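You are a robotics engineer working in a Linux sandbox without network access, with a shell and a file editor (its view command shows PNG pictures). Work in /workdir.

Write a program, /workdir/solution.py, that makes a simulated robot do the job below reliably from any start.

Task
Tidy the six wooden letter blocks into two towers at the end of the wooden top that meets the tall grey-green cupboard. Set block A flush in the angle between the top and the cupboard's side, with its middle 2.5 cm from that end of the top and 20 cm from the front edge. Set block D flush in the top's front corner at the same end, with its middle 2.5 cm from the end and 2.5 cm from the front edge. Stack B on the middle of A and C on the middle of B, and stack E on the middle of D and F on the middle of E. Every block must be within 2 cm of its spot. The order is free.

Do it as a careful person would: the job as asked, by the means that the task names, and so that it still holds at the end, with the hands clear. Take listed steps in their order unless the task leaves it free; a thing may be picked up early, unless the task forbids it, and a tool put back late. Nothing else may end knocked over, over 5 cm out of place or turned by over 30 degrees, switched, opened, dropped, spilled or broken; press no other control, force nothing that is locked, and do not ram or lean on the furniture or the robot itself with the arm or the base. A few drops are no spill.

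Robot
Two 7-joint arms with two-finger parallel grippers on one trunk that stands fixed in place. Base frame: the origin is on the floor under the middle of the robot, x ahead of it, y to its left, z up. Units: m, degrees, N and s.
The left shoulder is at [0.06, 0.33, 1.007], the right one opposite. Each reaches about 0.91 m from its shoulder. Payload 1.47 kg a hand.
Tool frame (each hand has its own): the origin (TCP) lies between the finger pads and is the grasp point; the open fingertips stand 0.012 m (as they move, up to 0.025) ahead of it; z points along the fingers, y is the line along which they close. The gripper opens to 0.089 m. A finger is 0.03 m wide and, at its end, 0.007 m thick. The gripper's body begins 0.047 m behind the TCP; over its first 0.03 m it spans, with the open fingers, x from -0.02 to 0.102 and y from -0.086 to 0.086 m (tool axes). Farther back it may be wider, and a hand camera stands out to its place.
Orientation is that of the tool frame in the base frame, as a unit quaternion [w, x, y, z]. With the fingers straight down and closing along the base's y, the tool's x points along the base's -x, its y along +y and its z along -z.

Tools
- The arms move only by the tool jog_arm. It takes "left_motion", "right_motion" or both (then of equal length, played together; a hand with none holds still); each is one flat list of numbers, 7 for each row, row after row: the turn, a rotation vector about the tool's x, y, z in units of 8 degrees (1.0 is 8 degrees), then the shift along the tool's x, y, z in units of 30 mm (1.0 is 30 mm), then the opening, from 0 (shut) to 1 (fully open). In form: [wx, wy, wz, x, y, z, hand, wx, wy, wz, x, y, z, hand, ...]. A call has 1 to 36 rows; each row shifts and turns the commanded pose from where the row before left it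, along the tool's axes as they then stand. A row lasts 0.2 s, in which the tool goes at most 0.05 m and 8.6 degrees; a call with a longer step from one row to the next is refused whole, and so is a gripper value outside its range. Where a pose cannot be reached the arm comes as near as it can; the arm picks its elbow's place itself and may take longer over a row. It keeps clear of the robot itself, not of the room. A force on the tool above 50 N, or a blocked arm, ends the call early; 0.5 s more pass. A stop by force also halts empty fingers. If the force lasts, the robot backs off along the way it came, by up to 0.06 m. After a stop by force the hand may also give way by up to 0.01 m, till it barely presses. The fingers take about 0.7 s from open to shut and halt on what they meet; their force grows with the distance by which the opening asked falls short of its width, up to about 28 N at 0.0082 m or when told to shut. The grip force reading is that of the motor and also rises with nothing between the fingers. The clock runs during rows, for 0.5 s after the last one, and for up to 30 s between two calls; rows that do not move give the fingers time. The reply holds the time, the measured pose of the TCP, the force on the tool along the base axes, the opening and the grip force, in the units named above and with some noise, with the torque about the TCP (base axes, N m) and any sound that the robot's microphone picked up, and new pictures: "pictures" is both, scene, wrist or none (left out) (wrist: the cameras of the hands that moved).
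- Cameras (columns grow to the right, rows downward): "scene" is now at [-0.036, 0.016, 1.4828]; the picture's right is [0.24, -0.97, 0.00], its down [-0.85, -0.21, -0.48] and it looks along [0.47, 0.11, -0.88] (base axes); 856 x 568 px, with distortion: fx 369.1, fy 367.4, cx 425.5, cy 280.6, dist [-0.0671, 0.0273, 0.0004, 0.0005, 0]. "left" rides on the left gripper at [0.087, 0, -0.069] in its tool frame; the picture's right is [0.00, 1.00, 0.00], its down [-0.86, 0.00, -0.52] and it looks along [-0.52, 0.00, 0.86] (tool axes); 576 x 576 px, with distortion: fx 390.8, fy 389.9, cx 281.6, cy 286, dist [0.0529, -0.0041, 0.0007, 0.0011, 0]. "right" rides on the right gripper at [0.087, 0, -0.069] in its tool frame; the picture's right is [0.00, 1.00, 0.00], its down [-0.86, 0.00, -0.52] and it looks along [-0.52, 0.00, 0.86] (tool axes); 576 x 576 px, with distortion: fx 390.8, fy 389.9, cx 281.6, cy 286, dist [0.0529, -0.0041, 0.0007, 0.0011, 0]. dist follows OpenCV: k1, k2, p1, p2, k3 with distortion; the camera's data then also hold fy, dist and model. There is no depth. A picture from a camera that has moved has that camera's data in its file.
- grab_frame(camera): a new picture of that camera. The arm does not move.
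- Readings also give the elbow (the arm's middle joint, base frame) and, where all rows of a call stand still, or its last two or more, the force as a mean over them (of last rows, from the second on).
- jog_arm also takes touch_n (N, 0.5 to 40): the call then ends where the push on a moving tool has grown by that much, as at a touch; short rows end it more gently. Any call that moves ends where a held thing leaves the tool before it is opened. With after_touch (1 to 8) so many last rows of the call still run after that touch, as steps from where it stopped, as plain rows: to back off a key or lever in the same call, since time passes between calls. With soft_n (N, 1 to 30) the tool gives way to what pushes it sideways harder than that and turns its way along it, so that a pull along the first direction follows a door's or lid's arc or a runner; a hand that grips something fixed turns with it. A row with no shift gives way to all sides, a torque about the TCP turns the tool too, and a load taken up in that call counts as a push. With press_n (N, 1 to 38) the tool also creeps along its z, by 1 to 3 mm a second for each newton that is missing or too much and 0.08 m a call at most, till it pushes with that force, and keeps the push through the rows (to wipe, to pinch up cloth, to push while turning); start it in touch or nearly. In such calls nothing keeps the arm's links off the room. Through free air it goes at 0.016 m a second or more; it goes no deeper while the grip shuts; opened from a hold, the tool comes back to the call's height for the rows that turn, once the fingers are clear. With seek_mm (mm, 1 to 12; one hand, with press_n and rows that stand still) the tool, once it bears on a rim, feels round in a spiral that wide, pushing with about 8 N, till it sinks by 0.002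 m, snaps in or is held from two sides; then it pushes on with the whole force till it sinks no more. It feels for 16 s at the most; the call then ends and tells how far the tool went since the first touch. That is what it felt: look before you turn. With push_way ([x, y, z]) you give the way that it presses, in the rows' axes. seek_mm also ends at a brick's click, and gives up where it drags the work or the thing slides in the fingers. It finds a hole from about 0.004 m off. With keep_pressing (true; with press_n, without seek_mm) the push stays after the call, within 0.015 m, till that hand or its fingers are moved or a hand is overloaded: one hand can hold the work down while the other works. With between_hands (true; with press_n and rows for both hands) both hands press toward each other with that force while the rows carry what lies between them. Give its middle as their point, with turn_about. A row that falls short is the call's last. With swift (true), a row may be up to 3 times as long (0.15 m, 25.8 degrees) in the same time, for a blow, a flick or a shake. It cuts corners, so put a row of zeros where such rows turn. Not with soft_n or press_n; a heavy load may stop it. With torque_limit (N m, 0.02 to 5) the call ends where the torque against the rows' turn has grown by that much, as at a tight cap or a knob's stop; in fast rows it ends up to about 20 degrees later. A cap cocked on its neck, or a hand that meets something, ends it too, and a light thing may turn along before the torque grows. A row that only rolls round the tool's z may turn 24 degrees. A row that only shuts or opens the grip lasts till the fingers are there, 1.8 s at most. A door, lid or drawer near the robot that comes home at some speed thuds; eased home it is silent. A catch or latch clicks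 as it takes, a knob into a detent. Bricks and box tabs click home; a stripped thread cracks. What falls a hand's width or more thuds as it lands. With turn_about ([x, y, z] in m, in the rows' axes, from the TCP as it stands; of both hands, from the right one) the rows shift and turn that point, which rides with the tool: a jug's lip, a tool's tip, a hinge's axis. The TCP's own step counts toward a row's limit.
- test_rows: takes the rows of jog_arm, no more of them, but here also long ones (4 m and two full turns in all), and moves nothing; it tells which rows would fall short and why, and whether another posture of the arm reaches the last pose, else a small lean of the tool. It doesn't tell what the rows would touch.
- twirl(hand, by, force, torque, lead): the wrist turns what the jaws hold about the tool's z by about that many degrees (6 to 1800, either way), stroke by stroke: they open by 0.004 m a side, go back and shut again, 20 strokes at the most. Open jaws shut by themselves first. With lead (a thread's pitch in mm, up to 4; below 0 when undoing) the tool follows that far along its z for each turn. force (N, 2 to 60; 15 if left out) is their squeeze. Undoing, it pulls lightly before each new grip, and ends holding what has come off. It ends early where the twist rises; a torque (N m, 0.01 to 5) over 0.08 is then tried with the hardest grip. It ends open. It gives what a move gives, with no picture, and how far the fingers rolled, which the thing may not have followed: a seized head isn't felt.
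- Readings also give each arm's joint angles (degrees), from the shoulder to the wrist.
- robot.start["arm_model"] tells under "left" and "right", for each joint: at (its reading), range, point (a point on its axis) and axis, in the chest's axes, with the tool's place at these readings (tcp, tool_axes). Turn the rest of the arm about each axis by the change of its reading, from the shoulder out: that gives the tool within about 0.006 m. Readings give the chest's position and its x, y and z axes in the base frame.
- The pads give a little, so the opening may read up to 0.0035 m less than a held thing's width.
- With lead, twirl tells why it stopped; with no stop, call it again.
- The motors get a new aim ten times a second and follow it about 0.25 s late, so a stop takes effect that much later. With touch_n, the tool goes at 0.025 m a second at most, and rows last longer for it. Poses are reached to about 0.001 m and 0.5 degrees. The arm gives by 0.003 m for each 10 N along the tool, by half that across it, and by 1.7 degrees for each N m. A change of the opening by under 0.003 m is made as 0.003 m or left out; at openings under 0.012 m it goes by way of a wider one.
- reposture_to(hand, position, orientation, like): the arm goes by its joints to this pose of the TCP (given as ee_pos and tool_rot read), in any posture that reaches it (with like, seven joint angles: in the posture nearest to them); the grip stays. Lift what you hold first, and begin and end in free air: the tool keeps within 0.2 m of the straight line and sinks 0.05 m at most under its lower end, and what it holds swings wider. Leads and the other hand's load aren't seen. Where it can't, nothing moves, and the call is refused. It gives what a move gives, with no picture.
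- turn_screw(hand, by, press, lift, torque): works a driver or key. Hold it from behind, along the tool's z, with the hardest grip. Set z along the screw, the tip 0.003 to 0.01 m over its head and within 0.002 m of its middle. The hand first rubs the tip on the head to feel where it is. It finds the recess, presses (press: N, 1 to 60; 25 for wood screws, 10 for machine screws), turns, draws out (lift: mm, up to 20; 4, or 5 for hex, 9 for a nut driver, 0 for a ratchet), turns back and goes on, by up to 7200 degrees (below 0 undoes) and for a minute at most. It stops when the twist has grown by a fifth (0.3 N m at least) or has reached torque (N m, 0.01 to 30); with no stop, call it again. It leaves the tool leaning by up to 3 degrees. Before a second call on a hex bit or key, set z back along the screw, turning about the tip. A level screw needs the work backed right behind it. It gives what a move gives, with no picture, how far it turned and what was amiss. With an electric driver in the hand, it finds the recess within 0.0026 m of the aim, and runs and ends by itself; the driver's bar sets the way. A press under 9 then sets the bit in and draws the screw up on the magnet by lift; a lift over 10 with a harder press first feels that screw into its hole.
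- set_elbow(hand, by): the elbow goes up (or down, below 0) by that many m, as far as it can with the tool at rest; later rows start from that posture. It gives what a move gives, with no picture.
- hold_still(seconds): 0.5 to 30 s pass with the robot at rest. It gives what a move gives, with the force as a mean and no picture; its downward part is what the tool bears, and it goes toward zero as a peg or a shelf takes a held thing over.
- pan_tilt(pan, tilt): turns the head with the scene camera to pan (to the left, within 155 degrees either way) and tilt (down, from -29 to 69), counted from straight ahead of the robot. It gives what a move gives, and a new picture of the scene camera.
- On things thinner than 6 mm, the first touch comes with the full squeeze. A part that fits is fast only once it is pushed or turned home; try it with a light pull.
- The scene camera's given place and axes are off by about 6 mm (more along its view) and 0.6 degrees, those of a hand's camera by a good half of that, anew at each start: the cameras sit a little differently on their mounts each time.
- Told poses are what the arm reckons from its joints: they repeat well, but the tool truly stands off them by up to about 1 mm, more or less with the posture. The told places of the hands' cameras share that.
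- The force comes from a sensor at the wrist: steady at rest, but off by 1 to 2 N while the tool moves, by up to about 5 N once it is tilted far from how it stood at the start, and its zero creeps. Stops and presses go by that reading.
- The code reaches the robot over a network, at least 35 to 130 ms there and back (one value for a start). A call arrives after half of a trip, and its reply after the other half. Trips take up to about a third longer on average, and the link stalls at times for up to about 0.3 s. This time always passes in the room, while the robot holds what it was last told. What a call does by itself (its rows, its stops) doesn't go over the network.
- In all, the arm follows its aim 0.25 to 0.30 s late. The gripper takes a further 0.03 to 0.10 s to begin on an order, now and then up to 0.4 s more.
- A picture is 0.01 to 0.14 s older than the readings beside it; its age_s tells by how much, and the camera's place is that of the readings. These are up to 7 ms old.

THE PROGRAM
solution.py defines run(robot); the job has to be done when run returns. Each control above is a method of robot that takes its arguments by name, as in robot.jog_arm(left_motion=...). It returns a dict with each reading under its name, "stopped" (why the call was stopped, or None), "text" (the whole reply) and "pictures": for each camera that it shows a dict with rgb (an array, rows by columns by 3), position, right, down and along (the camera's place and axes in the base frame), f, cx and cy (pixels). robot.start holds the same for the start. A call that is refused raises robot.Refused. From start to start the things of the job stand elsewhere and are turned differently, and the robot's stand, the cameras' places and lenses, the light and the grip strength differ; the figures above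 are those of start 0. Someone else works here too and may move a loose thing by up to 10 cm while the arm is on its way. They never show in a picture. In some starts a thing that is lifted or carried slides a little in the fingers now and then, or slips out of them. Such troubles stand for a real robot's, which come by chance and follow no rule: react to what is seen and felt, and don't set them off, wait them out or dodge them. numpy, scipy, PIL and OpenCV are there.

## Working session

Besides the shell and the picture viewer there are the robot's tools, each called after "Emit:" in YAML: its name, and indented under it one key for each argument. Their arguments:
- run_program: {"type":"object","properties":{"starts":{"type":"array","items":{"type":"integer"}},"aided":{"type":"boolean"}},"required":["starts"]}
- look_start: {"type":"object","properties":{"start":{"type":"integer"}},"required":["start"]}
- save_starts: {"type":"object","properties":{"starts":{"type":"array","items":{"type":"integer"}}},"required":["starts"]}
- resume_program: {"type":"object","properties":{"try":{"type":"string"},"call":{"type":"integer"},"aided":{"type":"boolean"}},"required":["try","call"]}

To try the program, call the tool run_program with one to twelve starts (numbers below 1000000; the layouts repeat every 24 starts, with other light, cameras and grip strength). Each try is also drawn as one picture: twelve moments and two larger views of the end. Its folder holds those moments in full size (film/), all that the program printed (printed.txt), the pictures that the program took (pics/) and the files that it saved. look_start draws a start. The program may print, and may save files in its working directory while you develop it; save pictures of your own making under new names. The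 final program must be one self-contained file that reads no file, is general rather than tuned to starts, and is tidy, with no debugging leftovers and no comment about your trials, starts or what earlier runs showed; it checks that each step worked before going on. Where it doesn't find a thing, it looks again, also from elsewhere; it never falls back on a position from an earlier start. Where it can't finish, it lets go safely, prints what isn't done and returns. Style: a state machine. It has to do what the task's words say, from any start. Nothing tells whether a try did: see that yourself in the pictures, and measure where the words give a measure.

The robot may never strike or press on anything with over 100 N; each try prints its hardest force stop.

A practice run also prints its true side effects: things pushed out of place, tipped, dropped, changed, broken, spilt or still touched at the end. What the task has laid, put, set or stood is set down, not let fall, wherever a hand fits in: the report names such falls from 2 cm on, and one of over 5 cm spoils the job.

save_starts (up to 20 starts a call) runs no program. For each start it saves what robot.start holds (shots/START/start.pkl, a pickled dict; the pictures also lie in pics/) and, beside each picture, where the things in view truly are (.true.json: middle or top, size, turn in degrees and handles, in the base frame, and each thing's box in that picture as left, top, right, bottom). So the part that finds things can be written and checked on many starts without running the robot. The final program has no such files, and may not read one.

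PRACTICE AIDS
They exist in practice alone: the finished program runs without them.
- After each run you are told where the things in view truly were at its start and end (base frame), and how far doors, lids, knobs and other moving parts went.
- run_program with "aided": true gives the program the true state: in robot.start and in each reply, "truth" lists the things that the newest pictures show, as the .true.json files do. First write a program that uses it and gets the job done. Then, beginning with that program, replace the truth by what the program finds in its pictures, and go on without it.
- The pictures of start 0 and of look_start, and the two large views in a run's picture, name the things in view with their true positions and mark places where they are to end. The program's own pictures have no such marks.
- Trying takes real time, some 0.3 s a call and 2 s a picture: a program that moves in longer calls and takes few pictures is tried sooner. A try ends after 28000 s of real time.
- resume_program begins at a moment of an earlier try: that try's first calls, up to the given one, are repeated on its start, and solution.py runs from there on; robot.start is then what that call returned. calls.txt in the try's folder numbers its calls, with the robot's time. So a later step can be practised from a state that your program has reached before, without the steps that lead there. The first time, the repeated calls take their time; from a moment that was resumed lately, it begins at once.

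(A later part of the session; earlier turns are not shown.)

```bash
cd /workdir/dev/src; cat 00_head.py 10_view.py 20_letters.py 40_room.py
```

```text
"""Stack six letter blocks into two towers at the cupboard end of a wooden top.

The robot first measures the top, the cupboard, the blocks and the things around them, and
calibrates its hand cameras on the blocks' letters. A state machine then moves one block at a
time, looking before each grasp, before each set-down and after it. Every move is checked against
a model of the arm and the room. Lengths are in metres and angles in radians, in the base frame.
"""
import itertools
from collections import Counter
from dataclasses import dataclass, replace
from enum import Enum, auto
from functools import cached_property

import cv2
import numpy as np
from scipy import ndimage
from scipy.optimize import least_squares
from scipy.spatial.transform import Rotation

HANDS = ("left", "right")
DEG = np.pi / 180
UP = np.array([0.0, 0.0, 1.0])

SIDE = 0.04    # edge of a block
PANEL = 0.030  # edge of the coloured panel that bears the letter

# Each tower from the bottom up, with its middle's distance from the front edge and from the end.
TOWERS = {"ABC": (0.20, 0.025), "DEF": (0.025, 0.025)}
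LETTERS = "".join(TOWERS)
SUPPORTS = {upper: lower for tower in TOWERS for lower, upper in zip(tower, tower[1:])}


# ---------------------------------------------------------------------------- geometry

def turn(vector):
    """Rotation matrix of a rotation vector."""
    return cv2.Rodrigues(np.asarray(vector, float))[0]


def turn_of(matrix):
    """Rotation vector of a rotation matrix."""
    return Rotation.from_matrix(matrix).as_rotvec()


def yawed(angle):
    return turn(UP * angle)


def bearing(vector):
    return np.arctan2(vector[1], vector[0])


def wrap(angle, period=2 * np.pi):
    return (angle + period / 2) % period - period / 2


def length(vector):
    return np.linalg.norm(vector, axis=-1)


def lattice(*axes):
    """All combinations of the axes' values, as an array with one more dimension."""
    return np.stack(np.meshgrid(*axes, indexing="ij"), axis=-1)


def box_distance(points, centre, axes, half):
    """Signed distance of points from a box."""
    excess = np.abs((points - centre) @ axes) - half
    return length(np.maximum(excess, 0)) + np.minimum(excess.max(axis=-1), 0)


@dataclass
class Block:
    centre: np.ndarray
    yaw: float

    @property
    def axes(self):
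        return yawed(self.yaw)

    @property
    def top(self):
        return self.centre[2] + SIDE / 2

    def apart(self, other):
        """The level distance between two blocks' middles."""
        return length((self.centre - other.centre)[:2])

    def above(self, other):
        return self.top > other.top + SIDE / 2 and self.apart(other) < SIDE

    def facing(self, heading):
        """The same block, with its yaw taken from the side that faces most nearly this way."""
        return Block(self.centre, heading + wrap(self.yaw - heading, np.pi / 2))

    def differs(self, other):
        return (length(self.centre - other.centre) > 0.006
                or abs(wrap(self.yaw - other.yaw, np.pi / 2)) > 5 * DEG)


# ---------------------------------------------------------------------------- pictures

class View:
    """A picture with its camera. `mount` corrects the told camera: a shift and a turn."""

    def __init__(self, camera, picture, mount):
        self.camera, self.picture, self.mount = camera, picture, mount
        self.rgb = picture["rgb"].astype(np.float32)
        self.focal = np.array([picture["f"], picture.get("fy", picture["f"])])
        self.middle = np.array([picture["cx"], picture["cy"]])
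        self.dist = np.asarray(picture.get("dist", np.zeros(5)), float)
        told = np.column_stack([picture[axis] for axis in ("right", "down", "along")])
        self.told_axes = Rotation.from_matrix(told).as_matrix()

    @property
    def position(self):
        return self.picture["position"] + self.told_axes @ self.mount[:3]

    @property
    def axes(self):
        return self.told_axes @ turn(self.mount[3:])

    @cached_property
    def hues(self):
        """Brightness, blueness and greenness, from the colours' logarithms."""
        return np.log(self.rgb + 10) @ np.float32([[1 / 3] * 3, [-1, 0, 1], [-0.7, 1.4, -0.7]]).T

    @cached_property
    def warmth(self):
        """Red over blue: high on wood, in light and shade alike."""
        return -self.hues[..., 1]

    @cached_property
    def usable(self):
        """1 where the picture shows the room, 0 on and next to the black fingers in its lower half."""
        dark = cv2.blur(self.rgb.max(axis=2), (7, 7)) < 0.4 * np.percentile(self.rgb, 75)
        dark[:round(self.middle[1] + 0.05 * self.focal[1])] = False
        dark = cv2.morphologyEx(dark.astype(np.uint8), cv2.MORPH_OPEN, np.ones((9, 9)))
        return 1 - cv2.dilate(dark, np.ones((13, 13))).astype(np.float32)

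    def project(self, points):
        """Pixels of points; far outside the picture for those out of view."""
        local = (points - self.position) @ self.axes
        depth = np.maximum(local[..., 2], 1e-3)
        x, y = (np.clip(local[..., i] / depth, -3, 3) for i in (0, 1))
        k1, k2, p1, p2, k3 = self.dist
        r2 = np.minimum(x * x + y * y, 3.0)
        gain = 1 + r2 * (k1 + r2 * (k2 + r2 * k3))
        bent = np.stack([x * gain + 2 * p1 * x * y + p2 * (r2 + 2 * x * x),
                         y * gain + 2 * p2 * x * y + p1 * (r2 + 2 * y * y)], axis=-1)
        return np.where(local[..., 2:] > 1e-3, bent * self.focal + self.middle, -1e3)

    def sample(self, points, image=None):
        """The picture (or an image like it) at points; zero outside it."""
        image = self.rgb if image is None else image
        pixels = self.project(points).astype(np.float32)
        values = cv2.remap(image, pixels.reshape(pixels.shape[0], -1, 2), None, cv2.INTER_LINEAR)
        return values.reshape(points.shape[:-1] + image.shape[2:])

    def lift(self, pixels, height):
        """The points at this height that the pixels show."""
        ideal = cv2.undistortPoints(((pixels - self.middle) / self.focal).reshape(-1, 1, 2),
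                                    np.eye(3), self.dist)[:, 0]
        rays = np.column_stack([ideal, np.ones(len(ideal))]) @ self.axes.T
        return self.position + rays * ((height - self.position[2]) / rays[:, 2:])


def flat_grid(x, y, height):
    return lattice(x, y, [height])[:, :, 0]


# ---------------------------------------------------------------------------- letters

def arc(x, y, rx, ry, start, end):
    angles = np.linspace(start, end, 14) * DEG
    return list(zip(x + rx * np.cos(angles), y + ry * np.sin(angles)))


# The letters' strokes in mm from the panel's middle, x to the right and y up.
STROKES = {
    "A": [[(-10.6, -14), (0, 14), (10.2, -14)], [(-6, -4), (6, -4)]],
    "B": [[(-8, -14), (-8, 14)], [(-7, 10), *arc(2.5, 5.2, 4.6, 4.8, 90, -90), (-7, 0.4)],
          [*arc(3, -4.8, 5.5, 5.2, 90, -90), (-7, -10)]],
    "C": [arc(0.7, 0, 9.6, 10.7, 41, 322)],
    "D": [[(-8.2, -14), (-8.2, 14)], [(-7, 10), *arc(0.6, 0, 8.2, 10, 90, -90), (-7, -10)]],
    "E": [[(-7, -14), (-7, 14)], [(-7, 10.2), (7.7, 10.2)], [(-7, 0.1), (6.6, 0.1)],
          [(-7, -10.2), (8.4, -10.2)]],
    "F": [[(-6.2, -14), (-6.2, 14)], [(-6, 10.2), (7.1, 10.2)], [(-6, -1.2), (6.7, -1.2)]],
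}
STROKE_WIDTH, LETTER_HEIGHT = 4.6, 25.0
FACE_MM = np.arange(-18.0, 18.5)
FACE = flat_grid(FACE_MM / 1000, FACE_MM / 1000, 0.0)  # sample points on a block's face
IN_PANEL = (np.abs(FACE[..., :2]).max(axis=-1) < PANEL / 2 - 0.0015).ravel()


def fine_pattern(image):
    """An image without its grain and without the slow changes that shadows make."""
    return (cv2.GaussianBlur(image, (0, 0), 0.9, borderType=cv2.BORDER_REPLICATE)
            - cv2.GaussianBlur(image, (0, 0), 3.0, borderType=cv2.BORDER_REPLICATE))


def draw_face(strokes):
    """Two images on FACE: the panel and the letter."""
    fine = lattice(*[np.arange(-18.4, 18.5, 0.2)] * 2)
    ink = np.zeros(fine.shape[:2], np.uint8)
    for stroke in strokes:
        corners = np.round((np.array(stroke)[:, ::-1] + 18.4) * 5).astype(np.int32)
        cv2.polylines(ink, [corners], False, 1, round(STROKE_WIDTH * 5))
    ink[np.abs(fine[..., 1]) > LETTER_HEIGHT / 2] = 0
    panel = np.abs(fine).max(axis=-1) < PANEL * 500
    return [ndimage.gaussian_filter(layer.astype(np.float32), 3)[2::5, 2::5] for layer in (panel, ink)]


def orthonormal(images):
    """Columns that hold what each image adds to those before it."""
    basis, scales = np.linalg.qr(np.column_stack([image.ravel() for image in images]))
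    return (basis * np.sign(np.diag(scales))).astype(np.float32)


FACES = {letter: draw_face(strokes) for letter, strokes in STROKES.items()}
PATTERNS = {letter: orthonormal(map(fine_pattern, face)) for letter, face in FACES.items()}
READINGS = list(itertools.product(LETTERS, range(4)))  # a letter, and its quarter turns
# For the first search, on every other point: even or sloping light, then each reading's patterns.
SLOPES = [FACE[::2, ::2, 0] ** i * FACE[::2, ::2, 1] ** j for i, j in ((0, 0), (1, 0), (0, 1), (1, 1))]
COARSE_PATTERNS = np.column_stack([orthonormal(SLOPES)] + [
    orthonormal(SLOPES + [np.rot90(image, k)[::2, ::2] for image in FACES[letter]])[:, -2:]
    for letter, k in READINGS])


@dataclass
class Sighting:
    """A letter panel seen on a block's top."""
    letter: str
    block: Block
    pixel: np.ndarray
    size: float        # apparent size over the true size
    below: float       # how far the panel lies below the camera
    quality: float     # share of the face's contrast that panel and letter explain
    legibility: float  # how well the inside of the panel matches the letter
    ink: float         # the letter's contrast over the panel's

    @property
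    def faint(self):
        """Only F, which is white on cream, stands out so little from its panel."""
        return self.ink < 0.3

    @property
    def clear(self):
        legible = self.legibility > 0.55 or self.quality > 0.8 if self.faint else self.legibility > 0.8
        return (legible and self.faint == (self.letter == "F") and self.quality > 0.65
                and abs(self.size - 1) < min(0.025 + 0.008 / self.below, 0.1))


def face_pattern(view, height, x, y, yaw, size=1.0):
    colours = view.sample(size * FACE @ yawed(yaw).T + [x, y, height], view.hues)
    return fine_pattern(colours).reshape(-1, 3)


def legibility(face, letter):
    panel, ink = PATTERNS[letter].T
    paleness = (face - np.outer(panel, panel @ face))[IN_PANEL] @ [1, 0.5, 0]
    return paleness @ ink[IN_PANEL] / (length(paleness) * length(ink[IN_PANEL]) + 1e-9)


def fit_panel(view, height, letter, guess):
    """Align a letter's pattern with the picture, from a guess of x, y and yaw."""
    basis = PATTERNS[letter]
    unit = np.array([0.001, 0.001, 0.05, 0.05])

    def misfit(pose):
        face = face_pattern(view, height, *pose)
        return (face - basis @ (basis.T @ face)).ravel() / (np.linalg.norm(face) + 0.01)

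    pose = np.array([*guess, 1.0])
    for _ in range(12):
        slopes = np.column_stack([misfit(pose + step) - misfit(pose - step)
                                  for step in np.diag(0.25 * unit)]) / 0.5
        change = np.clip(np.linalg.lstsq(slopes, -misfit(pose), rcond=None)[0], -1.5, 1.5)
        pose += change * unit
        if np.abs(change).max() < 0.02:
            break
    face, middle = face_pattern(view, height, *pose), np.array([*pose[:2], height])
    panel, ink = length(basis.T @ face)
    return Sighting(letter, Block(middle - UP * SIDE / 2, wrap(pose[2])), view.project(middle), pose[3],
                    below=view.position[2] - height,
                    quality=(panel ** 2 + ink ** 2) / (np.sum(face ** 2) + 0.01),
                    legibility=legibility(face, letter), ink=ink / (panel + 1e-9))


def read_panel(view, height, spot):
    """The letter panel that best fits the picture within a few mm of a spot, or None."""
    span, size = np.arange(-28, 29) / 1000, len(FACE_MM)
    patch = flat_grid(span, span, 0.0)
    yaws = np.arange(0, 90, 7.5) * DEG
    hues = view.sample(np.array([patch @ yawed(yaw).T for yaw in yaws]) + [*spot, height], view.hues)
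    windows = np.lib.stride_tricks.sliding_window_view(
        hues - hues.mean(axis=(0, 1, 2)), (size, size), axis=(1, 2))[..., ::2, ::2]
    windows = windows.reshape(*windows.shape[:4], -1)
    parts = np.sum((windows @ COARSE_PATTERNS) ** 2, axis=3)
    contrast = np.einsum("...ck,...ck->...", windows, windows) - parts[..., :len(SLOPES)].sum(axis=-1)
    scores = (parts[..., len(SLOPES)::2] + parts[..., len(SLOPES) + 1::2]) / (contrast[..., None] + 0.1)
    if scores.max() < 0.4:
        return None
    yaw, i, j, reading = np.unravel_index(scores.argmax(), scores.shape)
    letter, k = READINGS[reading]
    offset = yawed(yaws[yaw]) @ patch[i + size // 2, j + size // 2]
    seen = fit_panel(view, height, letter, (*(spot + offset[:2]), yaws[yaw] + k * np.pi / 2))
    # A faint letter hardly counts beside the panel's rim, so read it again without the rim.
    poses = [(*seen.block.centre[:2], seen.block.yaw + k * np.pi / 2) for k in range(4)]
    faces = [face_pattern(view, height, *pose, seen.size) for pose in poses]
    readings = [(letter, k) for letter, k in READINGS if (letter == "F") == seen.faint]
    letter, k = max(readings, key=lambda reading: legibility(faces[reading[1]], reading[0]))
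    return seen if (letter, k) == (seen.letter, 0) else fit_panel(view, height, letter, poses[k])


def find_panels(view, height, middle, reach):
    """The letter panels that lie at this height within `reach` of `middle`."""
    step = 0.002
    span = np.arange(-reach - 0.03, reach + 0.03, step)
    grid = flat_grid(middle[0] + span, middle[1] + span, height)
    blue = np.log(np.maximum(view.sample(grid)[..., 2], 50))
    radius = length(lattice(*[np.arange(-15, 16) * step] * 2))
    disc, ring = radius < 0.014, (radius > 0.022) & (radius < 0.03)
    paler = cv2.filter2D(blue, -1, disc / disc.sum() - ring / ring.sum())
    peaks = np.argwhere((paler == ndimage.maximum_filter(paler, 11)) & (paler > 0.15))
    peaks = sorted(map(tuple, peaks), key=lambda peak: -paler[peak])[:24]
    seen = (read_panel(view, height, grid[peak][:2]) for peak in peaks)
    return [sighting for sighting in seen if sighting and sighting.clear]

# ---------------------------------------------------------------------------- the room

CELL = 0.01
MAP_LOW, MAP_HIGH = np.array([-0.02, 0.0, 0.0]), np.array([0.56, 0.90, 0.13])


class Room:
    """What is known of the furniture. The top's own frame has its origin at the front corner next
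    to the cupboard, x into the depth and y away from the cupboard."""

    def __init__(self, corner, yaw):
        self.corner, self.yaw = np.array(corner, float), yaw
        self.cupboard_front = 0.0  # until it is measured, the cupboard may be as deep as the top
        self.gaps = None           # distance from the other things on the top, cell by cell

    @property
    def height(self):
        return self.corner[2]

    def to_base(self, points):
        return np.asarray(points, float) @ yawed(self.yaw).T + self.corner

    def to_top(self, points):
        return (points - self.corner) @ yawed(self.yaw)

    def spot(self, letter):
        """Where a block's middle is to end."""
        tower = next(tower for tower in TOWERS if letter in tower)
        return self.to_base([*TOWERS[tower], SIDE * (tower.index(letter) + 0.5)])

    def distance(self, points, blocks=()):
        """Distance of points from the top, the cupboard, the things on the top and these blocks."""
        local = self.to_top(points)
        x, y, z = local.T
        nearest = np.minimum(z, np.hypot(np.maximum(self.cupboard_front - x, 0), np.maximum(y, 0)))
        nearest = np.minimum(nearest, self.clutter_distance(local))
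        for block in blocks:
            nearest = np.minimum(nearest, box_distance(points, block.centre, block.axes, SIDE / 2))
        return nearest

    def clutter_distance(self, local):
        inside = np.clip(local, MAP_LOW, MAP_HIGH)
        beyond = length(local - inside)
        if self.gaps is None:
            return beyond
        cells = (inside - MAP_LOW) / CELL
        gap = ndimage.map_coordinates(self.gaps, cells.T, order=1, mode="nearest")
        return np.hypot(gap, beyond)
```

```bash
cd /workdir/dev/src; cat 45_survey.py 60_hands.py; cat ../trace.py ../wrap.py ../lg.py
```

```text
def find_height(pairs):
    """The height of the level plane on which pairs of pictures agree best, or None."""
    def detail(view):
        grey = np.log(view.rgb.mean(axis=2) + 10)
        band = cv2.GaussianBlur(grey, (0, 0), 1.5) - cv2.GaussianBlur(grey, (0, 0), 5)
        return view.usable * band / (np.sqrt(cv2.GaussianBlur(band * band, (0, 0), 8)) + 0.004)

    heights = np.arange(0.55, min(first.position[2] for first, _ in pairs) - 0.15, 0.004)
    agreement = np.zeros(len(heights))
    for first, second in pairs:
        rows, columns = first.rgb.shape[:2]
        pixels = lattice(np.arange(2, columns, 4), np.arange(2, rows, 4)).reshape(-1, 2)
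        here, there = detail(first)[pixels[:, 1], pixels[:, 0]], detail(second)
        rays = first.lift(pixels, first.position[2] - 1) - first.position
        for i, height in enumerate(heights):
            points = first.position + rays * (first.position[2] - height)
            agreement[i] += np.mean(here * second.sample(points, there)) / len(pairs)
    return heights[agreement.argmax()] if agreement.max() - np.median(agreement) > 0.02 else None


def find_corner(view, height):
    """Roughly, the front corner at which the wooden top ends on the right, as a Room; or None."""
    step, best, room = 0.004, 0.1, None
    for yaw in np.arange(-15, 16, 3) * DEG:
        grid = flat_grid(np.arange(0.1, 1.1, step), np.arange(-0.7, 0.8, step), height) @ yawed(yaw).T
        warmth = view.sample(grid, view.warmth)
        across = np.repeat([[-1 / 4], [1 / 4]], 4, axis=0)
        front = cv2.filter2D(warmth, -1, across * np.full((1, 90), 1 / 90), anchor=(0, 4))
        end = cv2.filter2D(warmth, -1, across.T * np.full((35, 1), 1 / 35), anchor=(4, 0))
        score = np.sqrt(np.maximum(front, 0) * np.maximum(end, 0))
        if score.max() > best:
            best, room = score.max(), Room(grid[np.unravel_index(score.argmax(), score.shape)], yaw)
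    return room


def find_cupboard_front(view, room):
    """How far behind the top's front edge the grey-green doors give way to the cupboard's side."""
    depths = np.arange(-0.08, 0.3, 0.002)
    side = room.to_base(lattice(depths, [0.0], np.arange(0.05, 0.25, 0.005))[:, 0])
    colours = np.log(view.sample(side) + 10)
    redness = np.median(colours[..., 0] - colours[..., 1], axis=1)
    rise = ndimage.correlate1d(redness, np.repeat([-1 / 20, 1 / 20], 20), mode="nearest")
    return max(depths[rise.argmax()] - 0.01, 0.0) if rise.max() > 0.02 else None


def map_clutter(views, room, blocks):
    """For each cell above the top, its distance from things other than these blocks. A cell
    counts as taken unless some picture shows bare wood, or a block, through it."""
    cells = room.to_base(lattice(*[np.arange(low, high + CELL / 2, CELL)
                                   for low, high in zip(MAP_LOW, MAP_HIGH)]))
    taken = np.ones(cells.shape[:3], bool)
    for view in views:
        top = cells[3:, 1:, 0]
        on_top = view.sample(top, view.warmth)[view.sample(top, view.usable) > 0.99]
        if len(on_top) < 200:
            continue
        wood = cv2.blur(view.warmth, (3, 3)) > 0.82 * np.percentile(on_top, 70) - 0.1
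        clear_to = 2 * wood * view.usable  # how far each pixel's ray is known to run free
        for block in sorted(blocks, key=lambda block: -length(block.centre - view.position)):
            outline = view.project(block.centre + 1.35 * BLOCK_HULL @ block.axes.T)
            if outline.min() > -500:
                cv2.fillConvexPoly(clear_to, cv2.convexHull(outline.astype(np.int32)),
                                   length(block.centre - view.position) + SIDE)
        taken &= view.sample(cells, cv2.erode(clear_to, None)) < length(cells - view.position)
    taken[:5] = taken[:, :4] = False  # beyond the edges the pictures show floor and cupboard
    solid = ndimage.binary_opening(taken, np.ones((2, 2, 2)))
    # Things at the back may have wooden lids, which look like the top: fill in over and behind them.
    back = round((0.28 - MAP_LOW[0]) / CELL)
    solid[back:] = np.logical_or.accumulate(ndimage.maximum_filter(solid[back:], (1, 1, 5)), axis=0)
    return ndimage.distance_transform_edt(~solid) * CELL - CELL / 2


def edge_points(view, room, axis, stations):
    """Points where the wood begins, across the front edge (axis 0) or the end (axis 1)."""
    if room.to_top(view.position)[axis] < 0.04:
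        return np.empty((0, 3))  # from outside, the top's own rim would show as wood too
    across = np.arange(-0.03, 0.05, 0.0004)
    strips = flat_grid(stations, across, 0.0)
    strips = room.to_base(strips if axis else strips[..., [1, 0, 2]])
    woodiness = view.sample(strips, view.warmth + view.hues[..., 0])  # warmer or brighter
    rise = ndimage.gaussian_filter(woodiness, (1, 3), order=(0, 1))
    rise *= ndimage.minimum_filter(view.sample(strips, view.usable), (9, 25)) > 0.99
    return strips[np.arange(len(stations)), rise.argmax(axis=1)][rise.max(axis=1) > 0.03]


def fit_edges(views, room):
    """The Room that fits the top's two edges in these views, or None if they show too little."""
    front = np.vstack([edge_points(view, room, 0, np.arange(0.02, 0.5, 0.005)) for view in views])
    end = np.vstack([edge_points(view, room, 1, np.arange(0.03, 0.2, 0.003)) for view in views])
    if min(len(front), len(end)) < 15:
        return None

    def candidate(values):
        return Room([*values[:2], room.height], values[2])

    def misfit(values):
        return np.r_[candidate(values).to_top(front)[:, 0], candidate(values).to_top(end)[:, 1]]

    values = [*room.to_base([np.median(room.to_top(front)[:, 0]),
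                             np.median(room.to_top(end)[:, 1]), 0])[:2], room.yaw]
    for loss, scale in (("soft_l1", 0.001), ("cauchy", 0.0007)):
        values = least_squares(misfit, values, loss=loss, f_scale=scale).x
    on_line = np.abs(misfit(values)) < 0.002
    shares = on_line[:len(front)].mean(), on_line[len(front):].mean()
    return candidate(values) if min(shares) > 0.5 else None


def calibrate(records, mounts, height):
    """Correct the cameras' mounts in place, so that their sightings of the letters agree.
    `records` holds (view, sighting) pairs. Returns the top's height and the misfit in pixels."""
    square = flat_grid([-PANEL / 2, PANEL / 2], [-PANEL / 2, PANEL / 2], 0.0).reshape(-1, 3)
    first_seen = {seen.letter: seen.block for _, seen in reversed(records)}
    letters, cameras = list(first_seen), list(mounts)
    pixels = [view.project(seen.block.centre + UP * SIDE / 2 + seen.size * square @ seen.block.axes.T)
              for view, seen in records]
    spread = np.tile([0.004, 0.004, 0.005] + [0.4 * DEG] * 3, len(cameras))

    def misfit(values):
        for camera, mount in zip(cameras, (values[1:1 + len(spread)] * spread).reshape(-1, 6)):
            mounts[camera][:] = mount
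        places = dict(zip(letters, values[1 + len(spread):].reshape(-1, 3)))
        errors = []
        for (view, seen), found in zip(records, pixels):
            x, y, yaw = places[seen.letter]
            yaw = seen.block.yaw + wrap(yaw - seen.block.yaw, np.pi / 2)
            error = view.project(square @ yawed(yaw).T + [x, y, values[0] + SIDE]) - found
            errors += [error.mean(axis=0), 0.3 * (error - error.mean(axis=0)).ravel()]
        return np.r_[np.concatenate(errors), 0.3 * values[1:1 + len(spread)]]

    values = np.concatenate([[height], np.concatenate([mounts[c] for c in cameras]) / spread]
                            + [[*first_seen[l].centre[:2], first_seen[l].yaw] for l in letters])
    for loss in ("soft_l1", "cauchy"):
        values = least_squares(misfit, values, loss=loss, f_scale=1.0, x_scale="jac", max_nfev=40).x
    errors = misfit(values)[:-len(spread)].reshape(-1, 10)[:, :2]
    return values[0], np.median(length(errors))


# ---------------------------------------------------------------------------- the robot

class Body:
    """The robot's controls, with the arms' state kept up to date."""

    def __init__(self, robot):
        self.robot = robot
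        self.arms = {hand: Arm(hand, robot.start) for hand in HANDS}
        self.openings = {hand: arm.width for hand, arm in self.arms.items()}
        self.mounts = {camera: np.zeros(6) for camera in (*HANDS, "scene")}

    def view(self, camera, reply=None):
        reply = reply or self.robot.grab_frame(camera=camera)
        return View(camera, reply["pictures"][camera], self.mounts[camera])

    def view_from_head(self, pan, tilt):
        self.robot.pan_tilt(pan=pan, tilt=tilt)
        return self.view("scene")

    def read(self, reply):
        for arm in self.arms.values():
            arm.read(reply)

    def raise_elbow(self, arm):
        self.read(self.robot.set_elbow(hand=arm.hand, by=0.15))

    def drive(self, arm, poses, opening=None, **guard):
        """Move through the poses and come to rest. Returns whether the hand got to the last."""
        if opening is not None:
            self.openings[arm.hand] = opening
        hand = min(self.openings[arm.hand] / FULL_OPENING, 1.0)
        goal = poses[-1] if poses else arm.pose
        rows, position, axes = [], arm.pose.position, arm.axes
        for pose in [*poses, goal, goal]:
            spin = turn_of(axes.T @ pose.axes) / ROW_TURN
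            parts = int(np.ceil(length(spin) / 1.05)) or 1
            for _ in range(parts):
                shift = axes.T @ (pose.position - position) / ROW_SHIFT
                rows.append([*spin / parts, *shift / parts, hand])
                axes = axes @ turn(spin / parts * ROW_TURN)
            position = pose.position
        for batch in np.array_split(rows, int(np.ceil(len(rows) / MAX_ROWS))):
            reply = self.robot.jog_arm(**{f"{arm.hand}_motion": batch.ravel().tolist()}, **guard)
            self.read(reply)
            if reply["stopped"]:
                return False
        return (length(arm.pose.position - goal.position) < 0.004
                and length(turn_of(arm.axes.T @ goal.axes)) < 2 * DEG)



# ---- practice-only trace
def _trace():
    def wrapstate(name):
        f = getattr(Job, name)
        def g(self):
            LOG.tag = lambda: dict(state=name, move=self.move and (self.move.letter, self.move.arm.hand, self.move.grip.lean, self.move.grip.offset.copy(), self.move.source.centre.copy(), self.move.source.yaw, self.move.target.centre.copy(), self.move.target.yaw),
                                   blocks={k: (b.centre.copy(), b.yaw) for k, b in self.blocks.items()}, mounts={k: v.copy() for k, v in self.body.mounts.items()},
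                                   room=self.room and (self.room.corner.copy(), self.room.yaw, self.room.cupboard_front))
            nxt = f(self)
            m = self.move
            if name == 'choose' and nxt is State.APPROACH:
                print('%d %s:%s l%d h%d>%d to %s' % (LOG.n, m.letter, m.arm.hand[0], round(m.grip.lean / DEG), round(wrap(m.source.yaw) / DEG), round(wrap(m.target.yaw) / DEG), m.target.centre.round(3)))
            elif name == 'survey' and self.room:
                print('room', self.room.corner, round(self.room.yaw / DEG, 2), round(self.room.cupboard_front, 3), ''.join(sorted(self.blocks)))
            elif (name, nxt.name) not in (('find_top', 'SURVEY'), ('approach', 'GRASP'), ('grasp', 'CARRY'), ('carry', 'SET_DOWN'), ('set_down', 'CHECK'), ('check', 'CHOOSE')):
                print('%d %s>%s' % (LOG.n, name, nxt.name))
            return nxt
        setattr(Job, name, g)
    for s in State:
        if hasattr(Job, s.name.lower()): wrapstate(s.name.lower())
_trace()

# ---- practice-only logging wrapper
import pickle, re, time
np.set_printoptions(precision=4, suppress=True, linewidth=200)
class Logged:
    def __init__(s, robot):
        s.r = robot; s.start = robot.start; s.Refused = robot.Refused; s.log = [('start', {}, robot.start, None)]; s.tag = None; s.n = 0
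    def __getattr__(s, name):
        def call(**kw):
            r = getattr(s.r, name)(**kw); s.n += 1
            s.log.append((name, kw, r, s.tag() if s.tag else None))
            extra = [l for l in r['text'].split('\n') if l and not re.match(r'(clock|left_|right_|chest|head pan|(left|right) joints allow|taken|truth|picture)', l)]
            extra = [e for e in extra if not (e.startswith('stopped') and 'as much as was asked' in e)]
            if extra and name not in ('grab_frame', 'set_elbow'): print('   [%d %s t=%s]' % (s.n, name, r.get('clock')), ' | '.join(e[:110] for e in extra if not (e.startswith('stopped') and 'as much as was asked' in e)))
            return r
        return call
_run = run
def run(robot):
    global LOG
    LOG = Logged(robot)
    try: _run(LOG)
    finally:
        pickle.dump(LOG.log, open('log.pkl', 'wb')); print('cpu', round(time.process_time()))
import sys,pickle; sys.path.insert(0,'/workdir/dev')
from sol import *; from mont import mont
np.set_printoptions(precision=4, suppress=True, linewidth=200)
def load(run): return pickle.load(open(f'/workdir/runs/{run}/log.pkl','rb'))
def pics(log,states=None):
    last=log[0][2]
    for i,(n,k,r,t) in enumerate(log):
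        if 'left_ee_pos' in r: last=r
        if n=='grab_frame' and (states is None or t['state'] in states):
            c=k['camera']; yield i,t,View(c,r['pictures'][c],t['mounts'][c]),r,last
def truth(r): return [x for x in r.get('truth',[]) if x['name']=='letter block']
def bgr(v): return v.rgb[...,::-1].astype(np.uint8).copy()
def survey_of(run):
    log=load(run); M={h:np.zeros(6) for h in (*HANDS,'scene')}
    V=[View(v.camera,v.picture,M[v.camera]) for i,t,v,r,_ in pics(log,('survey',))]
    over=[v for i,t,v,r,_ in pics(log,('find_top',)) if v.camera=='scene'][-1]
    c,y,f=next(t['room'] for i,t,*_ in pics(log,('survey',))); room=Room(c,y); room.cupboard_front=f
    rec=[(v,s) for v in V for s in find_panels(v,c[2]+.04,room.to_base([.17,.3,0]),.33)]
    h,e=calibrate(rec,{k:M[k] for k in HANDS},c[2]); room.corner[2]=h
    B={}
    for v,s in rec:
        a=read_panel(v,h+.04,v.lift(s.pixel[None],h+.04)[0,:2])
        if a and a.clear: B[a.letter]=a.block
    return over,V,room,B
def held_truth(log):
    """for pictures with a block in hand: true offset in the tool (mm) minus nominal, and tilt"""
    for i,t,v,r,last in pics(log,('grasp','set_down')):
        m=t['move']; h=m[1]
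        if not .035<last[h+'_grip_width']<.044: continue
        w,*q=last[h+'_tool_rot']; R=Rotation.from_quat([*q,w]).as_matrix(); p=np.array(last[h+'_ee_pos'])
        T=truth(r)
        if not T: continue
        x=min(T,key=lambda x:length(np.array(x['centre'])-p))
        if length(np.array(x['centre'])-p)>.04: continue
        yield i,t,v,R,p,x,((np.array(x['centre'])-p)@R-m[3])*1000
```

```bash
cd /workdir/dev/src; cat 50_arm.py
```

```text
# ---------------------------------------------------------------------------- arms and routes

ROW_SHIFT, ROW_TURN, MAX_ROWS = 0.03, 8 * DEG, 36
FULL_OPENING = 0.089
GRASP_OPENING = 0.060
CLEARANCE = 0.002  # least gap between the padded model of the arm and anything else


@dataclass
class Pose:
    """A tool pose with level jaws. The camera's side faces `heading`; the wrist leans that way."""
    position: np.ndarray
    heading: float
    lean: float = 0.0

    @property
    def axes(self):
        return yawed(self.heading) @ turn([0, self.lean, 0]) @ np.diag([1.0, -1.0, -1.0])

    @property
    def facing(self):
        return np.array([np.cos(self.heading), np.sin(self.heading), 0.0])

    def shifted(self, by):
        return replace(self, position=self.position + by)

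    def at_height(self, z):
        return self.shifted(UP * (z - self.position[2]))


def between(start, end, step=ROW_SHIFT):
    """The poses, one for each row, that lead from start to end."""
    shift, spin, tip = end.position - start.position, end.heading - start.heading, end.lean - start.lean
    count = int(np.ceil(max(length(shift) / step, np.hypot(spin, tip) / ROW_TURN) - 1e-6))
    return [Pose(start.position + shift * t, start.heading + spin * t, start.lean + tip * t)
            for t in np.arange(1, count + 1) / max(count, 1)]


def fingertip_reach(opening):
    return np.interp(opening, [0.04, 0.062, FULL_OPENING], [0.0245, 0.021, 0.012])


def hand_spheres(opening):
    """The hand as spheres (x, y, z, radius) in the tool frame; all but the fingers are padded."""
    tip, half = fingertip_reach(opening), opening / 2
    one_side = [(x, half + 0.0035, tip - back, 0.004)
                for x in (-0.012, 0, 0.012) for back in (0.004, 0.012)]
    one_side += [(x, half + 0.007, tip - back, 0.008)
                 for x in (-0.009, 0.009) for back in (0.02, 0.032, 0.044)]
    one_side += [(0, half + 0.008, tip - 0.058, 0.021), (0, half + 0.03, -0.07, 0.018),  # linkage
                 (0.004, 0.028, -0.072, 0.03), (0, 0.014, -0.11, 0.04), (0, 0.014, -0.14, 0.042),
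                 (0, 0.015, -0.17, 0.044), (0, 0, -0.21, 0.048), (0, 0.008, -0.25, 0.05),  # wrist
                 (-0.052, 0.012, -0.089, 0.011), (-0.052, 0.012, -0.116, 0.011),  # box on the back
                 (0.093, 0.006, -0.079, 0.023), (0.06, 0, -0.11, 0.014)]  # camera and its strut
    return np.vstack([one_side, np.array(one_side) * [1, -1, 1, 1]])


# The forearm as spheres: along it from the wrist, along the wrist's bending axis, padded radius.
FOREARM = np.array([(0, 0.022, 0.05), (0, -0.05, 0.052), (-0.04, -0.06, 0.04), (-0.07, -0.054, 0.04),
                    (-0.1, -0.036, 0.042), (-0.14, 0, 0.054), (-0.2, 0, 0.054), (-0.26, 0, 0.06),
                    (-0.34, 0, 0.15)])
# A held block as points on its edges, a little inside so that it may rest on its support.
BLOCK_HULL = lattice(*[np.linspace(-1, 1, 3) * (SIDE / 2 - 0.003)] * 3).reshape(-1, 3)


@dataclass
class Route:
    """A checked chain of poses, and the arm's state at its end."""
    poses: list
    end: Pose
    joints: np.ndarray


class Arm:
    """One arm's kinematics, and where its hand was last reported."""

    def __init__(self, hand, start):
        model = start["arm_model"][hand]
        chest, origin = np.array(start["chest axes"]).T, np.array(start["chest position"])
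        self.hand = hand
        self.reference = np.radians(model["at"])
        self.limits = np.radians(model["range"]).T + [[6 * DEG], [-6 * DEG]]
        self.pivots = np.array(model["point"]) @ chest.T + origin
        self.hinges = np.array(model["axis"]) @ chest.T
        self.hinges /= length(self.hinges)[:, None]
        self.tcp = chest @ model["tcp"] + origin
        self.tool_axes = chest @ np.array(model["tool_axes"]).T
        self.shoulder, elbow, wrist = self.pivots[[0, 3, 4]]
        self.span = length(elbow - self.shoulder) + length(wrist - elbow) - 0.012
        self.wrist_back = (self.tcp - wrist) @ self.tool_axes[:, 2]
        self.wrist_aside = length(np.cross(self.tcp - wrist, self.tool_axes[:, 2]))
        self.read(start)
        picture = start["pictures"][hand]
        self.eye = (picture["position"] - self.pose.position) @ self.axes
        self.gaze = (picture["along"] - 0.2 * picture["down"]) @ self.axes  # clear of the fingers

    def read(self, reply):
        w, *xyz = reply[f"{self.hand}_tool_rot"]
        self.axes = Rotation.from_quat([*xyz, w]).as_matrix()
        self.pose = Pose(np.array(reply[f"{self.hand}_ee_pos"]),
                         heading=np.arctan2(self.axes[0, 1], -self.axes[1, 1]),
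                         lean=np.arctan2(-self.axes[2, 0], -self.axes[2, 2]))
        self.joints = np.radians(reply[f"{self.hand}_joint angles"])
        self.width = reply[f"{self.hand}_grip_width"]

    @property
    def here(self):
        return Route([], self.pose, self.joints)

    @property
    def holds_block(self):
        return SIDE - 0.0045 < self.width < SIDE + 0.003

    def chain(self, joints):
        """The TCP, the tool's axes, and each joint's pivot and hinge."""
        axes, origin = np.eye(3), np.zeros(3)
        pivots, hinges = np.empty((7, 3)), np.empty((7, 3))
        for i, angle in enumerate(joints - self.reference):
            pivots[i], hinges[i] = axes @ self.pivots[i] + origin, axes @ self.hinges[i]
            axes = axes @ turn(self.hinges[i] * angle)
            origin = pivots[i] - axes @ self.pivots[i]
        return axes @ self.tcp + origin, axes @ self.tool_axes, pivots, hinges

    def reaches(self, pose):
        along = pose.axes[:, 2]
        way = pose.position - self.wrist_back * along - self.shoulder
        return np.hypot(way @ along, length(np.cross(way, along)) - self.wrist_aside) < self.span

    def step(self, joints, pose):
        """The joints at a nearby pose, by the least motion, and the forearm's spheres; or None."""
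        goal_axes = pose.axes
        for _ in range(8):
            tcp, axes, pivots, hinges = self.chain(joints)
            error = np.r_[pose.position - tcp, 0.3 * turn_of(goal_axes @ axes.T)]
            if length(error) < 0.001:
                break
            slopes = np.vstack([np.cross(hinges, tcp - pivots).T, 0.3 * hinges.T])
            joints = joints + slopes.T @ np.linalg.solve(slopes @ slopes.T + 1e-5 * np.eye(6), error)
        else:
            return None
        forward = hinges[4] * np.sign(hinges[4] @ (pivots[4] - pivots[3]))
        return joints, pivots[4] + FOREARM[:, :2] @ np.array([forward, hinges[5]])

    def homeward(self, point):
        """The level direction from a point to the shoulder."""
        way = (self.shoulder - point) * [1, 1, 0]
        return way / length(way)

    def roll(self, point, heading):
        """How far the wrist is rolled from the middle of its range, where the camera's side
        faces away from the shoulder."""
        return wrap(heading - bearing(point - self.shoulder))

    def looking_at(self, point, heading, lean, distance):
        pose = Pose(point, heading, lean)
        return pose.shifted(-pose.axes @ (self.eye + distance * self.gaze / length(self.gaze)))


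class Pilot:
    """Finds routes for one arm among given blocks, with a given opening and load."""

    def __init__(self, arm, room, blocks, opening, load=None):
        self.arm, self.room, self.blocks, self.load = arm, room, list(blocks), load
        self.spheres = hand_spheres(opening)
        if load is not None:
            hull = BLOCK_HULL @ turn([0, load.lean, 0]).T + load.offset
            self.spheres = np.vstack([self.spheres, np.column_stack([hull, np.zeros(len(hull))])])

    def gaps(self, pose):
        centres = self.spheres[:, :3] @ pose.axes.T + pose.position
        return self.room.distance(centres, self.blocks) - self.spheres[:, 3]

    def fits(self, pose):
        return self.arm.reaches(pose) and self.gaps(pose).min() > CLEARANCE

    def straight(self, before, *stops, step=ROW_SHIFT):
        """The route that follows `before` straight through these stops, or None. A part that
        starts too close to something may move as long as it comes no closer."""
        poses, last = [], before.end
        for stop in stops:
            poses += between(last, stop, step)
            last = stop
        allowed = np.minimum(self.gaps(before.end) - 0.001, CLEARANCE)
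        for pose in reversed(poses):
            if not self.arm.reaches(pose) or (self.gaps(pose) < allowed).any():
                return None
        joints, forearm = self.arm.step(before.joints, before.end) or (before.joints, None)
        if forearm is None:
            return None
        allowed = np.minimum(self.room.distance(forearm) - FOREARM[:, 2] - 0.001, CLEARANCE)
        low, high = np.minimum(self.arm.limits[0], joints), np.maximum(self.arm.limits[1], joints)
        for pose in poses:
            joints, forearm = self.arm.step(joints, pose) or (joints, None)
            if (forearm is None or (joints < low - DEG).any() or (joints > high + DEG).any()
                    or (self.room.distance(forearm) - FOREARM[:, 2] < allowed).any()):
                return None
        return Route(poses, last, joints)

    def above(self, pose, rise):
        """A pose this much higher, drawn back toward the shoulder as far as needed; or None."""
        if rise < 0.001:
            return pose
        home = self.arm.homeward(pose.position)
        raised = (pose.shifted(UP * rise + home * back) for back in np.arange(0, rise + 0.03, 0.02))
        return next(filter(self.fits, raised), None)

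    def travel(self, before, goal):
        """A route to the goal that stays as low as it can, turning the wrist whichever way works,
        directly or by way of the top's front edge, where the hand has room to turn."""
        if not self.fits(goal):
            return None
        start = before.end
        short = wrap(goal.heading - start.heading)
        sideways = np.clip(self.room.to_top(self.arm.shoulder)[1], 0.2, 0.42)
        for depth, rise in itertools.product((None, 0.07, -0.06), (0.0, 0.03, 0.06, 0.1, 0.14)):
            z = max(start.position[2], goal.position[2]) + rise
            for spin in (short, short - np.copysign(2 * np.pi, short)):
                end = replace(goal, heading=start.heading + spin)
                stops = [self.above(pose, z - pose.position[2]) for pose in (start, end)]
                if depth is not None:
                    turning = Pose(self.room.to_base([depth, sideways, 0]), start.heading).at_height(z)
                    stops[1:1] = turning, replace(turning, heading=end.heading)
                route = all(stops) and self.straight(before, *stops, end)
                if route:
                    return route
        return None


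# ---------------------------------------------------------------------------- planning a move

LEANS = np.array([0, 13, 26, 33, 40, -13, -26, -38]) * DEG
TWISTS = np.array([0, *np.outer(np.arange(4, 33, 4), [1, -1]).ravel()]) * DEG
CARRY_RISE = SIDE + 0.008  # takes a held block, or the fingers, just over the other blocks
NEARLY_DOWN = 0.007        # the last stretch above a support, which is made slowly
LOOK_RISE = 0.075


@dataclass
class Grip:
    """How a block sits in the hand: the lean at which it is level, and its middle in the tool."""
    lean: float
    offset: np.ndarray

    @classmethod
    def leaning(cls, lean):
        """The deepest grip at this lean that keeps the fingertips off the block's support."""
        lowest = fingertip_reach(SIDE) * np.cos(lean) + 0.016 * abs(np.sin(lean))
        return cls(lean, np.array([0, 0, (lowest + 0.006 - SIDE / 2) / np.cos(lean)]))

    def pose(self, block):
        """The tool's pose on a block, with the camera's side toward the block's own x."""
        pose = Pose(block.centre, block.yaw, self.lean)
        return pose.shifted(-pose.axes @ self.offset)


GRIPS = [Grip.leaning(lean) for lean in LEANS]


@dataclass
class Move:
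    """One block's way from `source` to `target`. Their yaws are the hand's headings."""
    letter: str
    arm: Arm
    grip: Grip
    source: Block
    target: Block

    def like(self, other):
        return ((self.letter, self.arm, self.grip.lean) == (other.letter, other.arm, other.grip.lean)
                and abs(wrap(self.source.yaw - other.source.yaw)) < 20 * DEG
                and not self.source.differs(other.source))


def sides(block):
    return [replace(block, yaw=block.yaw + k * np.pi / 2) for k in range(4)]


def facing_like(pose, other):
    """The pose with its heading unwound to lie nearest the other's."""
    return replace(pose, heading=other.heading + wrap(pose.heading - other.heading))


class Planner:
    """Chooses the arm, the grip and the routes for moving one block among the others."""

    def __init__(self, arms, room, blocks, letter, failed=()):
        self.arms, self.room, self.letter, self.failed = list(arms), room, letter, failed
        self.others = [block for name, block in blocks.items() if name != letter]

    def empty(self, arm, *also):
        return Pilot(arm, self.room, [*self.others, *also], GRASP_OPENING)

    def loaded(self, arm, grip):
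        return Pilot(arm, self.room, self.others, SIDE, grip)

    # The legs of a move. Each continues a route, and gives None where there is no way.

    def to_block(self, arm, before, grip, block):
        pilot = self.empty(arm, block)
        lookout = pilot.above(grip.pose(block), LOOK_RISE)
        return lookout and pilot.travel(before, lookout)

    def onto_block(self, arm, before, grip, block):
        grasp = facing_like(grip.pose(block), before.end)
        return self.empty(arm, block).straight(before, grasp.shifted(UP * CARRY_RISE), grasp)

    def to_target(self, arm, before, grip, target):
        """Lift the block, and bring it to where the camera sees the support under it."""
        pilot, pose = self.loaded(arm, grip), grip.pose(target)
        eye = pose.position + pose.axes @ arm.eye - target.centre
        slope = (eye[2] + SIDE / 2) / max(eye @ pose.facing - SIDE / 2, 0.01)
        hover = pilot.above(pose, np.clip(SIDE * slope + 0.004, 0.03, 0.07))
        held_at = before.end.position + before.end.axes @ grip.offset
        lifted = pilot.above(before.end, max(self.room.height + SIDE / 2 + CARRY_RISE - held_at[2], 0.012))
        lift = hover and lifted and pilot.straight(before, before.end.shifted(UP * 0.012), lifted)
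        carry = lift and pilot.travel(lift, hover)
        return carry and replace(carry, poses=lift.poses + carry.poses)

    def onto_target(self, arm, before, grip, target):
        """To just above the support, with the block level."""
        pose = facing_like(grip.pose(target), before.end)
        return self.loaded(arm, grip).straight(before, pose.shifted(UP * 0.016),
                                               pose.shifted(UP * NEARLY_DOWN))

    def off_block(self, arm, before, block):
        """Take the open fingers off a block, upward or else sideways, to where it can be seen."""
        pilot, pose = self.empty(arm, block), before.end
        for way in (UP * CARRY_RISE, pose.facing * 0.045 + UP * 0.012):
            lookout = pilot.above(pose.shifted(way), LOOK_RISE - way[2])
            route = lookout and pilot.straight(before, pose.shifted(way), lookout)
            if route:
                return route
        return None

    def rehearse_setting(self, arm, before, grip, target):
        route = self.to_target(arm, before, grip, target)
        route = route and self.onto_target(arm, route, grip, target)
        route = route and self.empty(arm).straight(route, route.end.shifted(-UP * NEARLY_DOWN))
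        return route and self.off_block(arm, route, target)

    # The choices, each with a cost.

    def tightness(self, arm, grip, block):
        """A cost for the hand's nearness to other things at a block; None where it doesn't fit."""
        pilot, pose = self.empty(arm), grip.pose(block)
        if not pilot.fits(pose):
            return None
        centres = pilot.spheres[:, :3] @ pose.axes.T + pose.position
        off_support = centres[:, 2] - pilot.spheres[:, 3] > block.centre[2] - SIDE / 2 + 0.016
        return 200 * max(0.012 - pilot.gaps(pose)[off_support].min(), 0)

    def grasps(self, arm, grip, block):
        costs = [(self.tightness(arm, grip, side), side) for side in sides(block)]
        return [(cost, side) for cost, side in costs if cost is not None]

    def settings(self, arm, grip, target, twists):
        """Ways to set a block on a target: square to it, or twisted where the reach needs that."""
        found = []
        for twist in twists:
            corner_out = SIDE / 2 * (np.cos(twist) + abs(np.sin(twist)))
            off_end = max(corner_out + 0.001 - self.room.to_top(target.centre)[1], 0)
            centre = target.centre + yawed(self.room.yaw) @ [0, off_end, 0]
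            for side in sides(Block(centre, target.yaw + twist)):
                cost = self.tightness(arm, grip, side)
                if cost is not None:
                    found.append((cost + abs(twist) / DEG, side))
            if len(found) >= 8:
                break
        return sorted(found, key=lambda choice: choice[0])

    def plan(self, source, target, twists, busy=None):
        """The cheapest Move from source to target that works all the way, or None."""
        options = []
        for arm, grip in itertools.product(self.arms, GRIPS):
            grasps = self.grasps(arm, grip, source)
            settings = self.settings(arm, grip, target, twists) if grasps else []
            beside_cupboard = self.room.to_top(arm.shoulder)[1] < 0
            base = 2 * abs(grip.lean) + (grip.lean < 0) + (arm is not busy) + 0.5 * beside_cupboard
            for (cost_a, a), (cost_b, b) in itertools.product(grasps, settings):
                spin = abs(arm.roll(a.centre, a.yaw) - arm.roll(b.centre, b.yaw))
                options.append((base + cost_a + cost_b + 0.4 * spin, Move(self.letter, arm, grip, a, b)))
        picked, failures = {}, Counter()
        for _, move in sorted(options, key=lambda option: option[0]):
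            arm, grip = move.arm, move.grip
            grasp, setting = (arm.hand, grip.lean, move.source.yaw), (arm.hand, grip.lean, move.target.yaw)
            if failures[setting] >= 2 or any(map(move.like, self.failed)):
                continue
            if grasp not in picked:
                route = self.to_block(arm, arm.here, grip, move.source)
                picked[grasp] = route and self.onto_block(arm, route, grip, move.source)
            if picked[grasp]:
                if self.rehearse_setting(arm, picked[grasp], grip, move.target):
                    return move
                failures[setting] += 1
        return None

    def free_places(self, source, target):
        """Roomy places on the top, clear of the towers, the handiest first."""
        grid = flat_grid(np.arange(0.07, 0.25, 0.03), np.arange(0.13, 0.5, 0.03), SIDE / 2).reshape(-1, 3)
        room_around = self.room.clutter_distance(grid)
        grid = self.room.to_base(grid)
        for block in self.others:
            room_around = np.minimum(room_around, length((grid - block.centre)[:, :2]) - SIDE / 2)
        cost = (length(grid - source.centre) + 1.5 * length(grid - target.centre)
                - 3 * np.minimum(room_around, 0.1))
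        return [Block(grid[i], self.room.yaw) for i in np.argsort(cost) if room_around[i] > 0.05]

    def plan_aside(self, source, target, busy, goes_on=lambda halfway: True):
        """A Move to a free place on the way to the target, or None."""
        places = self.free_places(source, target)
        for place in places[:6] + places[6::4][:6]:
            for yaw in (0, 22 * DEG, -22 * DEG):
                halfway = replace(place, yaw=place.yaw + yaw)
                move = self.plan(source, halfway, [0.0], busy)
                if move and goes_on(halfway):
                    return move
        return None

    def place_for_held(self, move):
        """A free place on which the block in the hand can be set down, or None."""
        arm, grip = move.arm, move.grip
        held = Block(arm.pose.position, arm.pose.heading)
        for place in self.free_places(held, held)[:24:2]:
            settings = [side for _, side in self.settings(arm, grip, place, [0.0, 45 * DEG])]
            for side in sorted(settings, key=lambda side: abs(wrap(side.yaw - held.yaw))):
                if side.apart(move.target) > SIDE and self.rehearse_setting(arm, arm.here, grip, side):
                    return side
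        return None

    def plan_toward(self, source, target, busy):
        """A Move to the target, or else to a place from which the block can go on to it; as
        square to the target as the arms' reach allows. Or None."""
        for most in (0, 8, 16, 32):
            twists = TWISTS[np.abs(TWISTS) <= most * DEG + 1e-6]
            if any(self.settings(arm, grip, target, twists) for arm in self.arms for grip in GRIPS):
                move = self.plan(source, target, twists, busy) or self.plan_aside(
                    source, target, busy, lambda halfway: self.plan(halfway, target, twists))
                if move:
                    return move
        return None
```

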